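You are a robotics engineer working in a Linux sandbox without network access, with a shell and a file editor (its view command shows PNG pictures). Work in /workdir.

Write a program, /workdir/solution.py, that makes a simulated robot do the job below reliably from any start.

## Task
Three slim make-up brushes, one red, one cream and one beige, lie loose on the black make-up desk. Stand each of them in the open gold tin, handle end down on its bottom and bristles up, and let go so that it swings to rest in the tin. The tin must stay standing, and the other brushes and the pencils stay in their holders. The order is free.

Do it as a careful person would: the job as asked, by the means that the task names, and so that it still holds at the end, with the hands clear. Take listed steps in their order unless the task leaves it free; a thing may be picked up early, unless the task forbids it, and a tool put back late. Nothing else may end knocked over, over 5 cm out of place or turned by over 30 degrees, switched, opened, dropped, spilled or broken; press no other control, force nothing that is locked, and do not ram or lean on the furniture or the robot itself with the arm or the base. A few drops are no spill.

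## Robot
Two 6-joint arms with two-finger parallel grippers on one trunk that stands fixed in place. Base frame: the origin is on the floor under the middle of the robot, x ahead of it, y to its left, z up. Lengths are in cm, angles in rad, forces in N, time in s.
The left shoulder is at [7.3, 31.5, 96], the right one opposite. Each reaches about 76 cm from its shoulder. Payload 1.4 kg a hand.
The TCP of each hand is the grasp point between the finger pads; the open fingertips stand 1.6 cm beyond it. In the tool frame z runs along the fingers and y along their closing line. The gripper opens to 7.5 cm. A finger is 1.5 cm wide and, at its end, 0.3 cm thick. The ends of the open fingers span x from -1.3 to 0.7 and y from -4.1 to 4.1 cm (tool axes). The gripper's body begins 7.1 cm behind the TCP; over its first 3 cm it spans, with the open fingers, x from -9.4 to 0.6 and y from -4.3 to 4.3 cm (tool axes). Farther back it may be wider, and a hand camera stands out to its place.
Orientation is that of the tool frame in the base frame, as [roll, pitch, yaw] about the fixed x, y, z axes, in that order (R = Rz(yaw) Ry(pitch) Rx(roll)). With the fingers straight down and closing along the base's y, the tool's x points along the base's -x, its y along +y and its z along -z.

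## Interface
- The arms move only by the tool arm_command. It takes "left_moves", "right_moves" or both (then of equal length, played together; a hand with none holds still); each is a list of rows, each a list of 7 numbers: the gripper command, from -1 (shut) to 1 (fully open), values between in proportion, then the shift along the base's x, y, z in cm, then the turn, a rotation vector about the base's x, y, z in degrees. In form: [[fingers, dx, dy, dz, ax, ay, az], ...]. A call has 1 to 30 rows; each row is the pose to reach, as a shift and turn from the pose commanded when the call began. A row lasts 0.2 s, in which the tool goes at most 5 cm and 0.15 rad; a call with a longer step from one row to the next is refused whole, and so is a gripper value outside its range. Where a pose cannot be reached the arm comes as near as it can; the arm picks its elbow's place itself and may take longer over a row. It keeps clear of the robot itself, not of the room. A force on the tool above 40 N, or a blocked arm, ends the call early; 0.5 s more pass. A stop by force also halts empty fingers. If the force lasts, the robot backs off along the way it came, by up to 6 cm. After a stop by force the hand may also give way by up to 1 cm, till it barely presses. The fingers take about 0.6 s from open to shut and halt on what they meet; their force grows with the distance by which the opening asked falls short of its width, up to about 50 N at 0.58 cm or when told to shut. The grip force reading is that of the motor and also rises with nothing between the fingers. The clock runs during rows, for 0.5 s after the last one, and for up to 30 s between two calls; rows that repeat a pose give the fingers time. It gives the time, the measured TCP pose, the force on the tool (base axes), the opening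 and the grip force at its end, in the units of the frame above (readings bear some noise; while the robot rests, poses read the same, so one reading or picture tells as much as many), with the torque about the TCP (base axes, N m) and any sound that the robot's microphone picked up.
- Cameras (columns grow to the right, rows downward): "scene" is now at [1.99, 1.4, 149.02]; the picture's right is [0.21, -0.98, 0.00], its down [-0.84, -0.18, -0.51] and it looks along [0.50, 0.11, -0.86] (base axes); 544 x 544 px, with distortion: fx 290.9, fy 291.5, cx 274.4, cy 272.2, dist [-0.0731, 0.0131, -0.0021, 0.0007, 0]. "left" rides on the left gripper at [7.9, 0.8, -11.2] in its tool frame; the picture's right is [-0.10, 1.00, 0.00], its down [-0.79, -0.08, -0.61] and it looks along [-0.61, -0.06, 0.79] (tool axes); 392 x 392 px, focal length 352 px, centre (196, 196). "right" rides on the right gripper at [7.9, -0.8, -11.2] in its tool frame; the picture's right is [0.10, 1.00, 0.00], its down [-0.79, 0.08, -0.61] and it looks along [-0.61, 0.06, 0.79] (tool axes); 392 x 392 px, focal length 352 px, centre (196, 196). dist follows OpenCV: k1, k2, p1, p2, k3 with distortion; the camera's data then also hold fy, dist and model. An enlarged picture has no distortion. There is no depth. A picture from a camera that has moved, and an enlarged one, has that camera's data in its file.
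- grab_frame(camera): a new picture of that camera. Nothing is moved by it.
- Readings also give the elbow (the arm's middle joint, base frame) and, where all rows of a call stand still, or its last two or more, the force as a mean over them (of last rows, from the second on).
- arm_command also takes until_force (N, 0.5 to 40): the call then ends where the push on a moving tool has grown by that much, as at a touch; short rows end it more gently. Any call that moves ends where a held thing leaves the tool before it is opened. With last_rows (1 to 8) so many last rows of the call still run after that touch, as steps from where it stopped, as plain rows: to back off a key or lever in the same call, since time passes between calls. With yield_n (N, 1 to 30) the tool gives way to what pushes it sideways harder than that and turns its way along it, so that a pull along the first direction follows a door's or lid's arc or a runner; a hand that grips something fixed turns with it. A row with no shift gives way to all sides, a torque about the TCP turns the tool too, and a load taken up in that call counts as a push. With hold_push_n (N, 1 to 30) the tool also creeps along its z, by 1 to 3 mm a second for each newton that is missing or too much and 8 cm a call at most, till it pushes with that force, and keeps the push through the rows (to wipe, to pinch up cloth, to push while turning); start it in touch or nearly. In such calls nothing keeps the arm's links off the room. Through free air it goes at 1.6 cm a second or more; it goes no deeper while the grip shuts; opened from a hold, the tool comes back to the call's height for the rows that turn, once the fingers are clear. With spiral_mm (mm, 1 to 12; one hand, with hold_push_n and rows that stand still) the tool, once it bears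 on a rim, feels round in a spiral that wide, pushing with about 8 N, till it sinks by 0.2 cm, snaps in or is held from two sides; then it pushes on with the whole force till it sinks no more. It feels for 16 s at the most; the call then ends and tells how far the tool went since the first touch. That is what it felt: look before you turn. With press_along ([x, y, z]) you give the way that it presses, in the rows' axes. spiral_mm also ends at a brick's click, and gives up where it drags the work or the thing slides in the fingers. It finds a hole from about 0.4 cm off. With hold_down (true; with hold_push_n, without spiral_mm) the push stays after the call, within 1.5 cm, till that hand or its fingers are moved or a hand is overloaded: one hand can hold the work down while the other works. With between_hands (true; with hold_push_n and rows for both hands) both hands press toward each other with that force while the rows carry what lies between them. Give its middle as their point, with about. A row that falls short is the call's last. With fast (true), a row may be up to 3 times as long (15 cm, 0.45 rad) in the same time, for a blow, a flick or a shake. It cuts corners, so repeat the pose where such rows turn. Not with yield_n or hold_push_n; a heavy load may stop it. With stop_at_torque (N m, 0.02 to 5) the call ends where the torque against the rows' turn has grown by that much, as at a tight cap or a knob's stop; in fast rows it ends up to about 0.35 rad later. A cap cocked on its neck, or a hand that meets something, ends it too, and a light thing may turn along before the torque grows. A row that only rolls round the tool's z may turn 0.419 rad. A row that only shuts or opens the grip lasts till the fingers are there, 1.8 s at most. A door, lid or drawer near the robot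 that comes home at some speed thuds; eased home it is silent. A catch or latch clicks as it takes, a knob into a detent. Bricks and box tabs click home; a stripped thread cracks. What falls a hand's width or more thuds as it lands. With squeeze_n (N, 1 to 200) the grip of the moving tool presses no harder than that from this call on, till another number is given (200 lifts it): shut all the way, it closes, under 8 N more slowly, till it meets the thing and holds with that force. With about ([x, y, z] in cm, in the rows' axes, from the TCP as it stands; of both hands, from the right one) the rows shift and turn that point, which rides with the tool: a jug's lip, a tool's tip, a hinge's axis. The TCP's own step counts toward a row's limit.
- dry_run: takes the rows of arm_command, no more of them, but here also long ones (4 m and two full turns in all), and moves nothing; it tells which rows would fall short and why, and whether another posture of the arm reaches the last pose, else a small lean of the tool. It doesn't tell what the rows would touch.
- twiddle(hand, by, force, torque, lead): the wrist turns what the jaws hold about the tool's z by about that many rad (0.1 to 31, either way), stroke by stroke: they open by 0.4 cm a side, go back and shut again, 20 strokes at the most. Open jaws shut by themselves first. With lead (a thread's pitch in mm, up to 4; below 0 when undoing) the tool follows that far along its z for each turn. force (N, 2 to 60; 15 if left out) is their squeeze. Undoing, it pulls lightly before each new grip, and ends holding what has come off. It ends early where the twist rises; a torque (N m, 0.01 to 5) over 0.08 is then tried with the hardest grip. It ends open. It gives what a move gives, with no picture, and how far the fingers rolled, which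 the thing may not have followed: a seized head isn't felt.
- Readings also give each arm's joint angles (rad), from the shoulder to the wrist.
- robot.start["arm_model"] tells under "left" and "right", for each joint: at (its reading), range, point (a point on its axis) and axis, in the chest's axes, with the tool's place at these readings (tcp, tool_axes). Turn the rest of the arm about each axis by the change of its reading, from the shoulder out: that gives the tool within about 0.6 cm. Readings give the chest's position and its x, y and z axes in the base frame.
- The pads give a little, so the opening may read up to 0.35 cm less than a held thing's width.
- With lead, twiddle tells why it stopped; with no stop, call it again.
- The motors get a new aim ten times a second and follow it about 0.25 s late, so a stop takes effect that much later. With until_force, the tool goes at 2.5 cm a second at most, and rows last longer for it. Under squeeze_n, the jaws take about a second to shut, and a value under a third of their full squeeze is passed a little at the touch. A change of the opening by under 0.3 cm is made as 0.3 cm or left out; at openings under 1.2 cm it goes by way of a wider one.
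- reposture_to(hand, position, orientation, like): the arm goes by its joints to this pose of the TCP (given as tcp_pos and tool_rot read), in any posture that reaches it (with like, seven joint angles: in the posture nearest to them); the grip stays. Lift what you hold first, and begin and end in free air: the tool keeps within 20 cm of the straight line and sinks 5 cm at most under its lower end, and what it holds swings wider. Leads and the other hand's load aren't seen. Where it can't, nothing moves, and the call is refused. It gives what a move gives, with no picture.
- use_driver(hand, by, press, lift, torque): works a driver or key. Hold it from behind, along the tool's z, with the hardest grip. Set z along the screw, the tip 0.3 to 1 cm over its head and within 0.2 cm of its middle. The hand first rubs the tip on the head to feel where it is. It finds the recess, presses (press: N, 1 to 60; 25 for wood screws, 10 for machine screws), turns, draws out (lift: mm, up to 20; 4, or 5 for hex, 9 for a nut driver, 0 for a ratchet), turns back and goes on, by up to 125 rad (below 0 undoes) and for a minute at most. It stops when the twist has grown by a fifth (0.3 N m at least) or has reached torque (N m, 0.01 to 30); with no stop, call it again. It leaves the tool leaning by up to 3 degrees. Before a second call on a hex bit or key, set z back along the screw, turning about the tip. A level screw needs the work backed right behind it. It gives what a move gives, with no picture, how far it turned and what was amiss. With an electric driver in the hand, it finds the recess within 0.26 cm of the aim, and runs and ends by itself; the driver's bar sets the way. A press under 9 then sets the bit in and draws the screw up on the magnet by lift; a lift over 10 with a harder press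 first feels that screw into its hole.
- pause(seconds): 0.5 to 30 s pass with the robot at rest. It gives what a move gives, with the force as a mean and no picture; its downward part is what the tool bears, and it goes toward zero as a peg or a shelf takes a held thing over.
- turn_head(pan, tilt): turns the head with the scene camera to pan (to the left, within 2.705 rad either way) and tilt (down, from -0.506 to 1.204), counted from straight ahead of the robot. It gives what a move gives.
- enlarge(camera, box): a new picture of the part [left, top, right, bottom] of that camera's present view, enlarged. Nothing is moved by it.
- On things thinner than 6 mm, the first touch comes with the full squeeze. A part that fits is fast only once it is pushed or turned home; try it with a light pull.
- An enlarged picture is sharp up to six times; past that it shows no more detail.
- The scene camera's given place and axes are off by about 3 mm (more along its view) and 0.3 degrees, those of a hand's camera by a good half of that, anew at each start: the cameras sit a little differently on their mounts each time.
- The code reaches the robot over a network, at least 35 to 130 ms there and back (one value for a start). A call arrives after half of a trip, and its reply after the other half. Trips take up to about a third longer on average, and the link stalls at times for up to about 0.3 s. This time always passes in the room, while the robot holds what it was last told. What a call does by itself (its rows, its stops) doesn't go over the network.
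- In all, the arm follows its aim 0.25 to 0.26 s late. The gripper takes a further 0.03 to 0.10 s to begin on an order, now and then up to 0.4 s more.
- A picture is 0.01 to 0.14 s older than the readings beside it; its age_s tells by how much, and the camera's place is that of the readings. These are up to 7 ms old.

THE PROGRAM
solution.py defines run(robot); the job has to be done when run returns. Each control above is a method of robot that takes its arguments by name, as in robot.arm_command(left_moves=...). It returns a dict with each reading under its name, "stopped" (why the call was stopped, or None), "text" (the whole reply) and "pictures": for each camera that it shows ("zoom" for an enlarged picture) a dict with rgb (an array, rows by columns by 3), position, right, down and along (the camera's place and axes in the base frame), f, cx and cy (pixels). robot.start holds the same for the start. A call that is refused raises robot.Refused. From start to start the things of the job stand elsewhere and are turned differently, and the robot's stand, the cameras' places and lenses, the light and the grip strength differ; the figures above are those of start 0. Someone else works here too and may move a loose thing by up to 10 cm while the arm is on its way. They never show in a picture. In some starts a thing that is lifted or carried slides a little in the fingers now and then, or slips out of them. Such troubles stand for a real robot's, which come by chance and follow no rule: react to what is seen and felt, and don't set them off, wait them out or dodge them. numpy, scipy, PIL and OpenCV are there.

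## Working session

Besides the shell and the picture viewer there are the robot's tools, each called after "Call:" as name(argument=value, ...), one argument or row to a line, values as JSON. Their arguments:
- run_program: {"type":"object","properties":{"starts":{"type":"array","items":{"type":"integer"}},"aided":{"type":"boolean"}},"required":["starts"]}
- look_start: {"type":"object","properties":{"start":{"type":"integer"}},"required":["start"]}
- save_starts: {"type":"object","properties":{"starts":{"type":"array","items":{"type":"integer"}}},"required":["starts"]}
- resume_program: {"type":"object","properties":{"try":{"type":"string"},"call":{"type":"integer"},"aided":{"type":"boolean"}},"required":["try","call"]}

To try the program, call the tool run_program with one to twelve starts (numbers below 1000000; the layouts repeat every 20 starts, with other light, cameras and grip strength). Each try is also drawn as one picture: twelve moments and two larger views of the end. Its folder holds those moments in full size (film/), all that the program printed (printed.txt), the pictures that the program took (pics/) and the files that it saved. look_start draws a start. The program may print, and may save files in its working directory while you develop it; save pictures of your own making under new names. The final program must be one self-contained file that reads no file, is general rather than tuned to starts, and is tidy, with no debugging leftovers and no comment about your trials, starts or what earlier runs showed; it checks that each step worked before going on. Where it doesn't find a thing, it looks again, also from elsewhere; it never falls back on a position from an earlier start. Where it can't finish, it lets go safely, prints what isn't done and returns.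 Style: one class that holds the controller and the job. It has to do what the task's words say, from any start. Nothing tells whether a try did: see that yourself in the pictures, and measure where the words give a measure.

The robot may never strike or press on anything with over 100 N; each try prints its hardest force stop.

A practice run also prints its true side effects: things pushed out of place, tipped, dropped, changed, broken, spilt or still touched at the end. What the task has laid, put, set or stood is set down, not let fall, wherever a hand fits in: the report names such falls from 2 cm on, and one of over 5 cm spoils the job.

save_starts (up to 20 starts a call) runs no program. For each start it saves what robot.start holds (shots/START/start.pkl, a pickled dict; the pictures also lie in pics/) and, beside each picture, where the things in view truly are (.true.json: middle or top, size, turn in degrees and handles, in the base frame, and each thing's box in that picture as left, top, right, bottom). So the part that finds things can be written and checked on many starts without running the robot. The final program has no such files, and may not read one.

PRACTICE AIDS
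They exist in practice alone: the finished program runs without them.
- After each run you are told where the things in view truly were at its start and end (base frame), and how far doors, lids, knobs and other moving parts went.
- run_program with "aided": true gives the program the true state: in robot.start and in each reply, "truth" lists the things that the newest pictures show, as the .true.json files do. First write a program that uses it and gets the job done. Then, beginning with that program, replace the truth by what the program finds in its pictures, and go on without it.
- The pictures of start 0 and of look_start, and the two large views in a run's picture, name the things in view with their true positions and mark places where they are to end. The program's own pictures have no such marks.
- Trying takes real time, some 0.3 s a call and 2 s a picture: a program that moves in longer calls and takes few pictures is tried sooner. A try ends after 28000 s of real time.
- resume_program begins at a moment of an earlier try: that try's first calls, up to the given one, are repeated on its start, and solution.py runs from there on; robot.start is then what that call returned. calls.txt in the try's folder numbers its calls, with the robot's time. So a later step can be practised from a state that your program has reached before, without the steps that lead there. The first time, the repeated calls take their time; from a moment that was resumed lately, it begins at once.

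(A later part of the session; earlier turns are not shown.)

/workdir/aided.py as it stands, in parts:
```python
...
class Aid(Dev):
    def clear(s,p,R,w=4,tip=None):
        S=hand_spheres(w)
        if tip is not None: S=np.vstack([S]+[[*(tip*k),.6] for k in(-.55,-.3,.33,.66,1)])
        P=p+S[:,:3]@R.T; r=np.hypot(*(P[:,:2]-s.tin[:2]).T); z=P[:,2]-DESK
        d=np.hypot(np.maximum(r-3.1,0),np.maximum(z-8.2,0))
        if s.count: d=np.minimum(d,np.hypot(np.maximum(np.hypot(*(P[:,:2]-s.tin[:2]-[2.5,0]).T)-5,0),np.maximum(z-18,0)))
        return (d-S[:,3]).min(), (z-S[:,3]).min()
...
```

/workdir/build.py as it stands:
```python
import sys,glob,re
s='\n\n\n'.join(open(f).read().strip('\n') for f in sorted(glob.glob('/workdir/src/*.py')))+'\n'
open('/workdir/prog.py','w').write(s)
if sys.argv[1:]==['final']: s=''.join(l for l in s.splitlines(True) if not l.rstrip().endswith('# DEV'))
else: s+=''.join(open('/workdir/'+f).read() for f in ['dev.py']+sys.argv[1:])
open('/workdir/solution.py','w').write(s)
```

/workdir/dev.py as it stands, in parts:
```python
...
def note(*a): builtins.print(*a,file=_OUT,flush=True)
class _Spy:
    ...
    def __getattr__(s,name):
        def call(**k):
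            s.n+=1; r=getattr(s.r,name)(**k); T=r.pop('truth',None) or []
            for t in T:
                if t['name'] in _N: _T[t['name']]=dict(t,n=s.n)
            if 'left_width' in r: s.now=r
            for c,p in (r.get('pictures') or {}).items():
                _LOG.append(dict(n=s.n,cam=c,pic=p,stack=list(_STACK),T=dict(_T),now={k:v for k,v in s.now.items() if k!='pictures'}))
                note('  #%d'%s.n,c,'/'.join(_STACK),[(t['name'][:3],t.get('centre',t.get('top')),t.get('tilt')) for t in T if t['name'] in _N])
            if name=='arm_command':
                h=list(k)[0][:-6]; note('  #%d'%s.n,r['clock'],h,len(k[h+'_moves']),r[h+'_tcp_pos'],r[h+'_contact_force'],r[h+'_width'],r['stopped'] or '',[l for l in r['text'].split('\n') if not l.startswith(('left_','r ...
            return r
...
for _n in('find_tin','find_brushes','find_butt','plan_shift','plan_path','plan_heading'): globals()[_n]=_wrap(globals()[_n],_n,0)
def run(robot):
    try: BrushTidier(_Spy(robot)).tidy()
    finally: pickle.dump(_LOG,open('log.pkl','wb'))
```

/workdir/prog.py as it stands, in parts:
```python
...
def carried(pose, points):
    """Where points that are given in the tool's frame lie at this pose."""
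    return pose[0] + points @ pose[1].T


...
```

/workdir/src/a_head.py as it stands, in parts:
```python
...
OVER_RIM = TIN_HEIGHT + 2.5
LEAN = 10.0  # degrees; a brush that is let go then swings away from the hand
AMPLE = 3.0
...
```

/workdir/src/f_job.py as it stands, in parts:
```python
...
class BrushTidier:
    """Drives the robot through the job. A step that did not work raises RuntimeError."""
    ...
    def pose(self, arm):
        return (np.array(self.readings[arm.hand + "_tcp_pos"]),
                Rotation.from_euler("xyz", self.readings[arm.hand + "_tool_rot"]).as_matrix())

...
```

View /workdir/runs/007_start25/film.png

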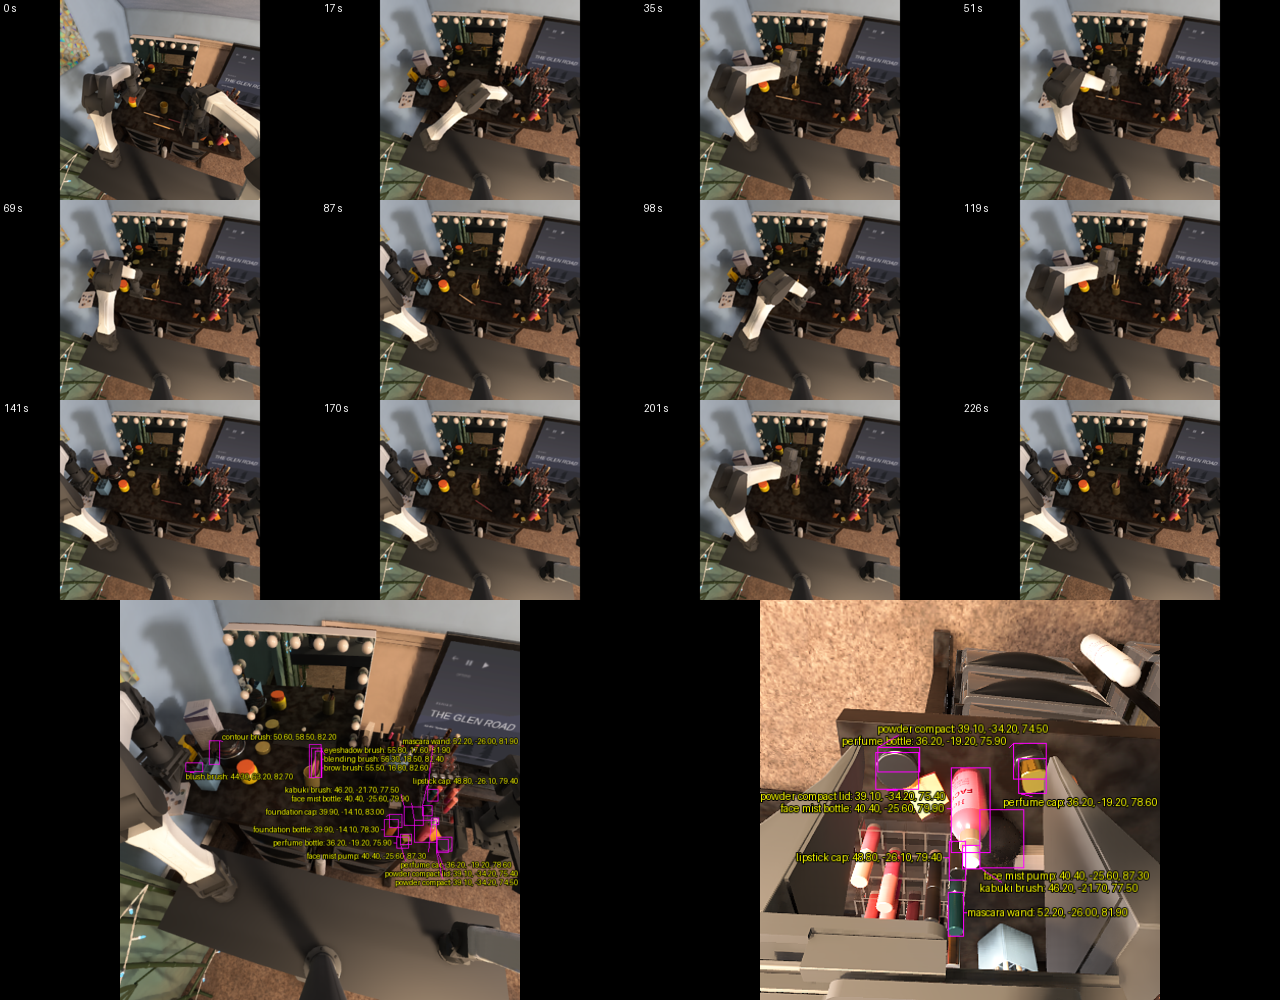

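```bash
cd /workdir; grep -v '^  #' runs/007_start25/out.txt | grep -v 'refind\|plan_path\|plan_heading\|^> gauge\|^> stand\|^> insert' | cut -c1-200 | head -90; awk '/^> gauge/{c++} c==3' runs/007_start25/out.txt | grep '^  #' | cut -c1-230
```

```text
> survey
< find_tin [53.68, 18.34, 74.0] 0.85 0.2s
< find_tin [53.7, 18.4, 74.0] 0.89 0.0s
< find_brushes [{'butt': [46.28, 33.38, 74.5], 'way': [-0.0, 1.0, 0.0], 'evidence': -0.54, 'sure': True, 'sides': [0.96, 0.97]}, {'butt': [39.69, 22.05, 74.5], 'way': [-0.01, 1.0, 0.0], 'evidence': -0
> pick {'arm': {'hand': 'left', 'opening': 7.5}, 'hold': {'butt': [11.19, 0.0, 5.73], 'way': [0.93, 0.0, 0.37], 'along': 12.5, 'tilt': 22, 'facing': 1}, 'opening': 4.0, 'ease': 2.92}
< lower True lag 1.23 [39.53  9.37 74.8 ]
< lower True lag 1.24 [52.33 11.32 74.24]
< find_butt [52.44, 11.49, 74.0]  0.0s
< gauge [0.11, 0.18, -0.24]  0.1s
< find_tin [53.78, 18.44, 74.0] 0.90 0.0s
< lower False lag 0.57 [53.25 18.14 80.8 ]
< find_tin [53.78, 18.44, 74.0] 0.91 0.0s
< lower False lag 0.62 [53.09 18.21 78.85]
< lower True lag 1.21 [53.65 18.07 74.55]
< find_tin [53.9, 18.42, 74.0] 0.78 0.0s
< insert True  0.2s
> let_go
> survey
< find_tin [53.74, 18.32, 74.0] 0.82 0.1s
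< find_tin [53.72, 18.3, 74.0] 0.87 0.0s
< find_brushes [{'butt': [46.25, 33.3, 74.5], 'way': [-0.0, 1.0, 0.0], 'evidence': -0.54, 'sure': True, 'sides': [0.97, 0.97]}, {'butt': [47.1, 12.23, 74.5], 'way': [-0.01, 1.0, 0.0], 'evidence': -0.4
< plan_shift [{'arm': {'hand': 'left', 'opening': 2.6}, 'hold': {'butt': [-7.4, 0.0, 1.05], 'way': [-1.0, 0.0, 0.0], 'along': 7, 'tilt': 0, 'facing': -1}, 'opening': 4.0, 'ease': 3.0}, [[45.25, 24.6, 
> pick {'arm': {'hand': 'left', 'opening': 2.6}, 'hold': {'butt': [-7.4, 0.0, 1.05], 'way': [-1.0, 0.0, 0.0], 'along': 7, 'tilt': 0, 'facing': -1}, 'opening': 4.0, 'ease': 3.0}
< lower True lag 1.46 [46.19 26.71 74.51]
> lay {'butt': [-7.4, 0.0, 1.05], 'way': [-1.0, 0.0, 0.0], 'along': 7, 'tilt': 0, 'facing': -1} [[45.25, 24.6, 75.55]]
< lower True lag 1.51 [45.68 25.09 74.51]
> let_go
> survey
< find_tin [53.74, 18.32, 74.0] 0.82 0.2s
< find_tin [53.72, 18.3, 74.0] 0.87 0.0s
< find_brushes [{'butt': [48.44, 31.23, 74.5], 'way': [0.39, 0.92, 0.0], 'evidence': -0.59, 'sure': True, 'sides': [0.95, 0.99]}, {'butt': [47.1, 12.23, 74.5], 'way': [-0.01, 1.0, 0.0], 'evidence': -0
> pick {'arm': {'hand': 'left', 'opening': 2.6}, 'hold': {'butt': [11.19, 0.0, 5.73], 'way': [0.93, 0.0, 0.37], 'along': 12.5, 'tilt': 22, 'facing': 1}, 'opening': 4.0, 'ease': 3.0}
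< lower True lag 1.54 [43.38 19.49 74.59]
< lower True lag 1.25 [48.32 24.59 74.25]
< find_butt [48.4, 24.91, 74.0]  0.0s
< gauge [0.08, 0.32, -0.25]  0.1s
< find_tin [53.76, 18.28, 74.0] 0.86 0.0s
< lower False lag 0.59 [53.49 18.98 80.85]
< find_tin [53.86, 18.44, 74.0] 0.85 0.0s
< lower False lag 0.48 [53.55 19.44 78.74]
< lower True lag 1.33 [54.12 19.31 74.69]
< find_tin [53.84, 18.28, 74.0] 0.78 0.0s
< insert True  0.2s
> let_go
> survey
< find_tin [53.88, 18.28, 74.0] 0.78 0.2s
< find_tin [53.8, 18.3, 74.0] 0.85 0.0s
< find_brushes [{'butt': [47.05, 12.27, 74.5], 'way': [-0.01, 1.0, 0.0], 'evidence': -0.49, 'sure': True, 'sides': [1.0, 0.96]}]  0.4s
< plan_shift [{'arm': {'hand': 'left', 'opening': 2.6}, 'hold': {'butt': [6.6, 0.0, 1.05], 'way': [1.0, 0.0, 0.0], 'along': 7, 'tilt': 0, 'facing': 1}, 'opening': 4.0, 'ease': 3.0}, [[42.55, 10.34, 75
> pick {'arm': {'hand': 'left', 'opening': 2.6}, 'hold': {'butt': [6.6, 0.0, 1.05], 'way': [1.0, 0.0, 0.0], 'along': 7, 'tilt': 0, 'facing': 1}, 'opening': 4.0, 'ease': 3.0}
< lower True lag 1.16 [47.15  4.23 74.72]
> lay {'butt': [6.6, 0.0, 1.05], 'way': [1.0, 0.0, 0.0], 'along': 7, 'tilt': 0, 'facing': 1} [[42.55, 10.34, 75.55]]
< lower True lag 1.57 [42.59  9.7  74.57]
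> let_go
> survey
< find_tin [53.88, 18.28, 74.0] 0.79 0.2s
< find_tin [53.92, 18.36, 74.0] 0.85 0.0s
< find_brushes [{'butt': [46.11, 16.86, 74.5], 'way': [0.41, 0.91, 0.0], 'evidence': -0.49, 'sure': True, 'sides': [0.96, 0.96]}]  0.4s
> pick {'arm': {'hand': 'left', 'opening': 2.6}, 'hold': {'butt': [11.19, 0.0, 5.73], 'way': [0.93, 0.0, 0.37], 'along': 12.5, 'tilt': 22, 'facing': 1}, 'opening': 4.0, 'ease': 3.0}
< lower True lag 1.25 [40.74  5.07 74.82]
< lower True lag 1.48 [48.89 24.61 73.98]
< find_butt [48.41, 24.92, 74.0]  0.0s
< gauge [-0.48, 0.31, 0.02]  0.1s
< find_tin [53.88, 18.38, 74.0] 0.86 0.0s
< lower False lag 0.63 [54.01 17.34 80.61]
< find_tin [53.96, 18.38, 74.0] 0.88 0.0s
< lower False lag 0.67 [53.87 16.82 78.65]
< lower True lag 1.31 [54.51 16.58 74.4 ]
< find_tin [54.18, 18.28, 74.0] 0.60 0.0s
< insert True  0.2s
> let_go
> survey
< find_tin [54.08, 18.26, 74.0] 0.78 0.2s
< find_tin [54.22, 18.38, 74.0] 0.85 0.0s
< find_brushes []  0.4s
  #162 188.5 left 20 [48.5, 24.47, 91.65] [5.8, -1.6, -1.1] 0.84  ["left joints allow a turn about the tool's z of: [2.094, -2.094]"]
  #163 189.9 left 4 [48.61, 24.59, 89.42] [0.4, -1.0, 2.3] 0.84  ["left joints allow a turn about the tool's z of: [2.094, -2.094]"]
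  #164 190.9 left 2 [48.69, 24.58, 88.91] [0.3, 0.4, 2.0] 0.84  ["left joints allow a turn about the tool's z of: [2.094, -2.094]"]
  #165 191.9 left 2 [48.69, 24.56, 88.41] [-0.3, 0.7, 2.4] 0.84  ["left joints allow a turn about the tool's z of: [2.094, -2.094]"]
  #166 192.9 left 2 [48.67, 24.58, 88.01] [-0.8, -0.5, 3.5] 0.84  ["left joints allow a turn about the tool's z of: [2.094, -2.094]"]
  #167 193.9 left 2 [48.7, 24.57, 87.42] [-0.4, 0.0, 2.9] 0.84  ["left joints allow a turn about the tool's z of: [2.094, -2.094]"]
  #168 195.0 left 2 [48.69, 24.59, 86.98] [0.1, -0.6, 2.5] 0.84  ["left joints allow a turn about the tool's z of: [2.094, -2.094]"]
  #169 196.0 left 2 [48.84, 24.53, 86.7] [-0.7, 0.2, 2.7] 0.84  ["left joints allow a turn about the tool's z of: [2.094, -2.094]"]
  #170 197.0 left 2 [49.14, 24.51, 86.64] [-1.1, 0.3, 4.4] 0.84  ["left joints allow a turn about the tool's z of: [2.094, -2.094]"]
  #171 198.0 left 2 [49.4, 24.52, 86.54] [-3.3, -0.6, 5.4] 0.84  ["left joints allow a turn about the tool's z of: [2.094, -2.094]"]
  #172 zoom stand/gauge [('ble', [56.1, 18.4, 82.4], 30), ('bro', [49.7, 24.5, 82.2], 12), ('eye', [55.5, 17.6, 81.9], 30), ('pow', [53.8, 18.5, 78.1], 0)]
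  #173 199.7 left 5 [49.68, 24.49, 96.65] [-2.4, 0.1, -4.2] 0.84  ["left joints allow a turn about the tool's z of: [2.094, -2.094]"]
  #174 201.3 left 5 [54.85, 17.32, 97.44] [-6.7, 2.2, 0.1] 0.84  ["left joints allow a turn about the tool's z of: [2.094, -1.92]"]
  #175 zoom stand/insert [('ble', [56.1, 18.4, 82.4], 30), ('bro', [54.9, 17.5, 93.1], 14), ('eye', [55.5, 17.6, 81.9], 30), ('pow', [53.8, 18.5, 78.1], 0)]
  #176 202.4 left 2 [55.07, 17.26, 97.13] [0.3, 0.3, 2.1] 0.84  ["left joints allow a turn about the tool's z of: [2.094, -1.92]"]
  #177 203.4 left 2 [55.06, 17.25, 96.31] [0.6, 1.3, 2.0] 0.84  ["left joints allow a turn about the tool's z of: [2.094, -1.92]"]
  #178 204.4 left 2 [55.06, 17.32, 95.51] [1.1, 0.2, 2.2] 0.84  ["left joints allow a turn about the tool's z of: [2.094, -1.92]"]
  #179 205.6 left 2 [55.04, 17.25, 94.75] [0.6, 1.2, 2.1] 0.84  ["left joints allow a turn about the tool's z of: [2.094, -1.92]"]
  #180 206.6 left 2 [55.06, 17.25, 93.92] [-0.1, 0.4, 2.5] 0.84  ["left joints allow a turn about the tool's z of: [2.094, -1.92]"]
  #181 207.6 left 2 [55.02, 17.22, 93.14] [2.2, 1.0, 2.0] 0.84  ["left joints allow a turn about the tool's z of: [2.094, -1.92]"]
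  #182 zoom stand/insert [('ble', [56.1, 18.4, 82.4], 30), ('bro', [55.1, 17.4, 88.7], 14), ('eye', [55.5, 17.6, 81.9], 30), ('pow', [53.8, 18.5, 78.1], 0)]
  #183 208.7 left 2 [55.04, 17.15, 92.42] [-0.4, 0.6, 1.9] 0.84  ["left joints allow a turn about the tool's z of: [2.094, -1.92]"]
  #184 209.7 left 2 [54.98, 16.99, 91.79] [-0.6, 1.2, 1.8] 0.84  ["left joints allow a turn about the tool's z of: [2.094, -1.92]"]
  #185 210.7 left 2 [54.88, 16.7, 91.18] [0.0, 0.2, 1.7] 0.84  ["left joints allow a turn about the tool's z of: [2.094, -1.92]"]
  #186 211.7 left 2 [54.88, 16.68, 90.56] [0.0, 0.7, 2.5] 0.84  ["left joints allow a turn about the tool's z of: [2.094, -1.92]"]
  #187 212.7 left 2 [54.92, 16.67, 89.83] [-0.2, 0.2, 2.4] 0.84  ["left joints allow a turn about the tool's z of: [2.094, -1.92]"]
  #188 213.7 left 2 [54.97, 16.65, 89.31] [0.3, 0.3, 2.6] 0.84  ["left joints allow a turn about the tool's z of: [2.094, -1.92]"]
  #189 214.7 left 2 [54.96, 16.63, 88.63] [0.4, -0.1, 2.5] 0.84  ["left joints allow a turn about the tool's z of: [2.094, -1.92]"]
  #190 215.7 left 2 [54.97, 16.68, 88.02] [1.1, -0.3, 2.2] 0.84  ["left joints allow a turn about the tool's z of: [2.094, -1.92]"]
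  #191 216.7 left 2 [54.93, 16.66, 87.38] [0.1, -0.6, 1.6] 0.84  ["left joints allow a turn about the tool's z of: [2.094, -1.92]"]
  #192 217.8 left 2 [55.01, 16.58, 87.02] [-0.3, -0.3, 3.9] 0.84  ["left joints allow a turn about the tool's z of: [2.094, -1.92]"]
  #193 218.8 left 2 [55.27, 16.53, 86.95] [-2.5, 1.1, 3.6] 0.84  ["left joints allow a turn about the tool's z of: [2.094, -1.92]"]
  #194 zoom stand/insert [('ble', [56.3, 18.5, 82.4], 30), ('bro', [55.5, 16.8, 82.6], 14), ('eye', [55.8, 17.6, 81.9], 30), ('pow', [54.0, 18.5, 78.1], 0)]
  #195 220.3 left 1 [55.34, 16.6, 87.0] [0.3, 0.4, -0.1] 2.62  ["left joints allow a turn about the tool's z of: [2.094, -1.92]"]
  #196 221.9 left 5 [48.79, 17.34, 90.99] [1.3, 0.5, -1.0] 2.62  ["left joints allow a turn about the tool's z of: [2.269, -1.92]"]
  #197 225.9 left 17 [25.04, 49.93, 100.66] [-0.2, -1.6, -1.4] 2.62  ["left joints allow a turn about the tool's z of: [1.222, -2.967]"]
  #198 zoom survey [('ble', [56.3, 18.5, 82.4], 30), ('bro', [55.5, 16.8, 82.6], 14), ('eye', [55.8, 17.6, 81.9], 30)]
  #199 zoom survey [('ble', [56.3, 18.5, 82.4], 30), ('bro', [55.5, 16.8, 82.6], 14), ('eye', [55.8, 17.6, 81.9], 30)]
```

```bash
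cd /workdir && sed -i 's/^FOOTINGS = .*/FOOTINGS = ((-1.1, 0.0), (-0.9, 1.2), (-0.9, -1.2))/; s/^LEAN = 10.0/LEAN = 9.0/' src/a_head.py && python - <<'E'
s=open('dev.py').read()
s=s.replace("('left_','right_','chest','head','clock')","('left','right','chest','head','clock')")
s=s.replace("def run(robot):",'''_low=BrushTidier.lower; _mv=BrushTidier.move; _LAG=[]
def _lower(self,arm,goal,point,*a):
    _LAG[:]=[point,(carried(self.pose(arm),point)-carried(arm.aim,point))[2]]
    try: r=_low(self,arm,goal,point,*a); note('LAGS',_STACK[-1] if _STACK else '',r,np.array(_LAG[1:])); return r
    finally: _LAG.clear()
def _move(self,arm,*a,**k):
    _mv(self,arm,*a,**k)
    if _LAG: _LAG.append((carried(self.pose(arm),_LAG[0])-carried(arm.aim,_LAG[0]))[2])
BrushTidier.lower=_lower; BrushTidier.move=_move
def run(robot):''')
open('dev.py','w').write(s)
E
python build.py
```

```text
(no output)
```

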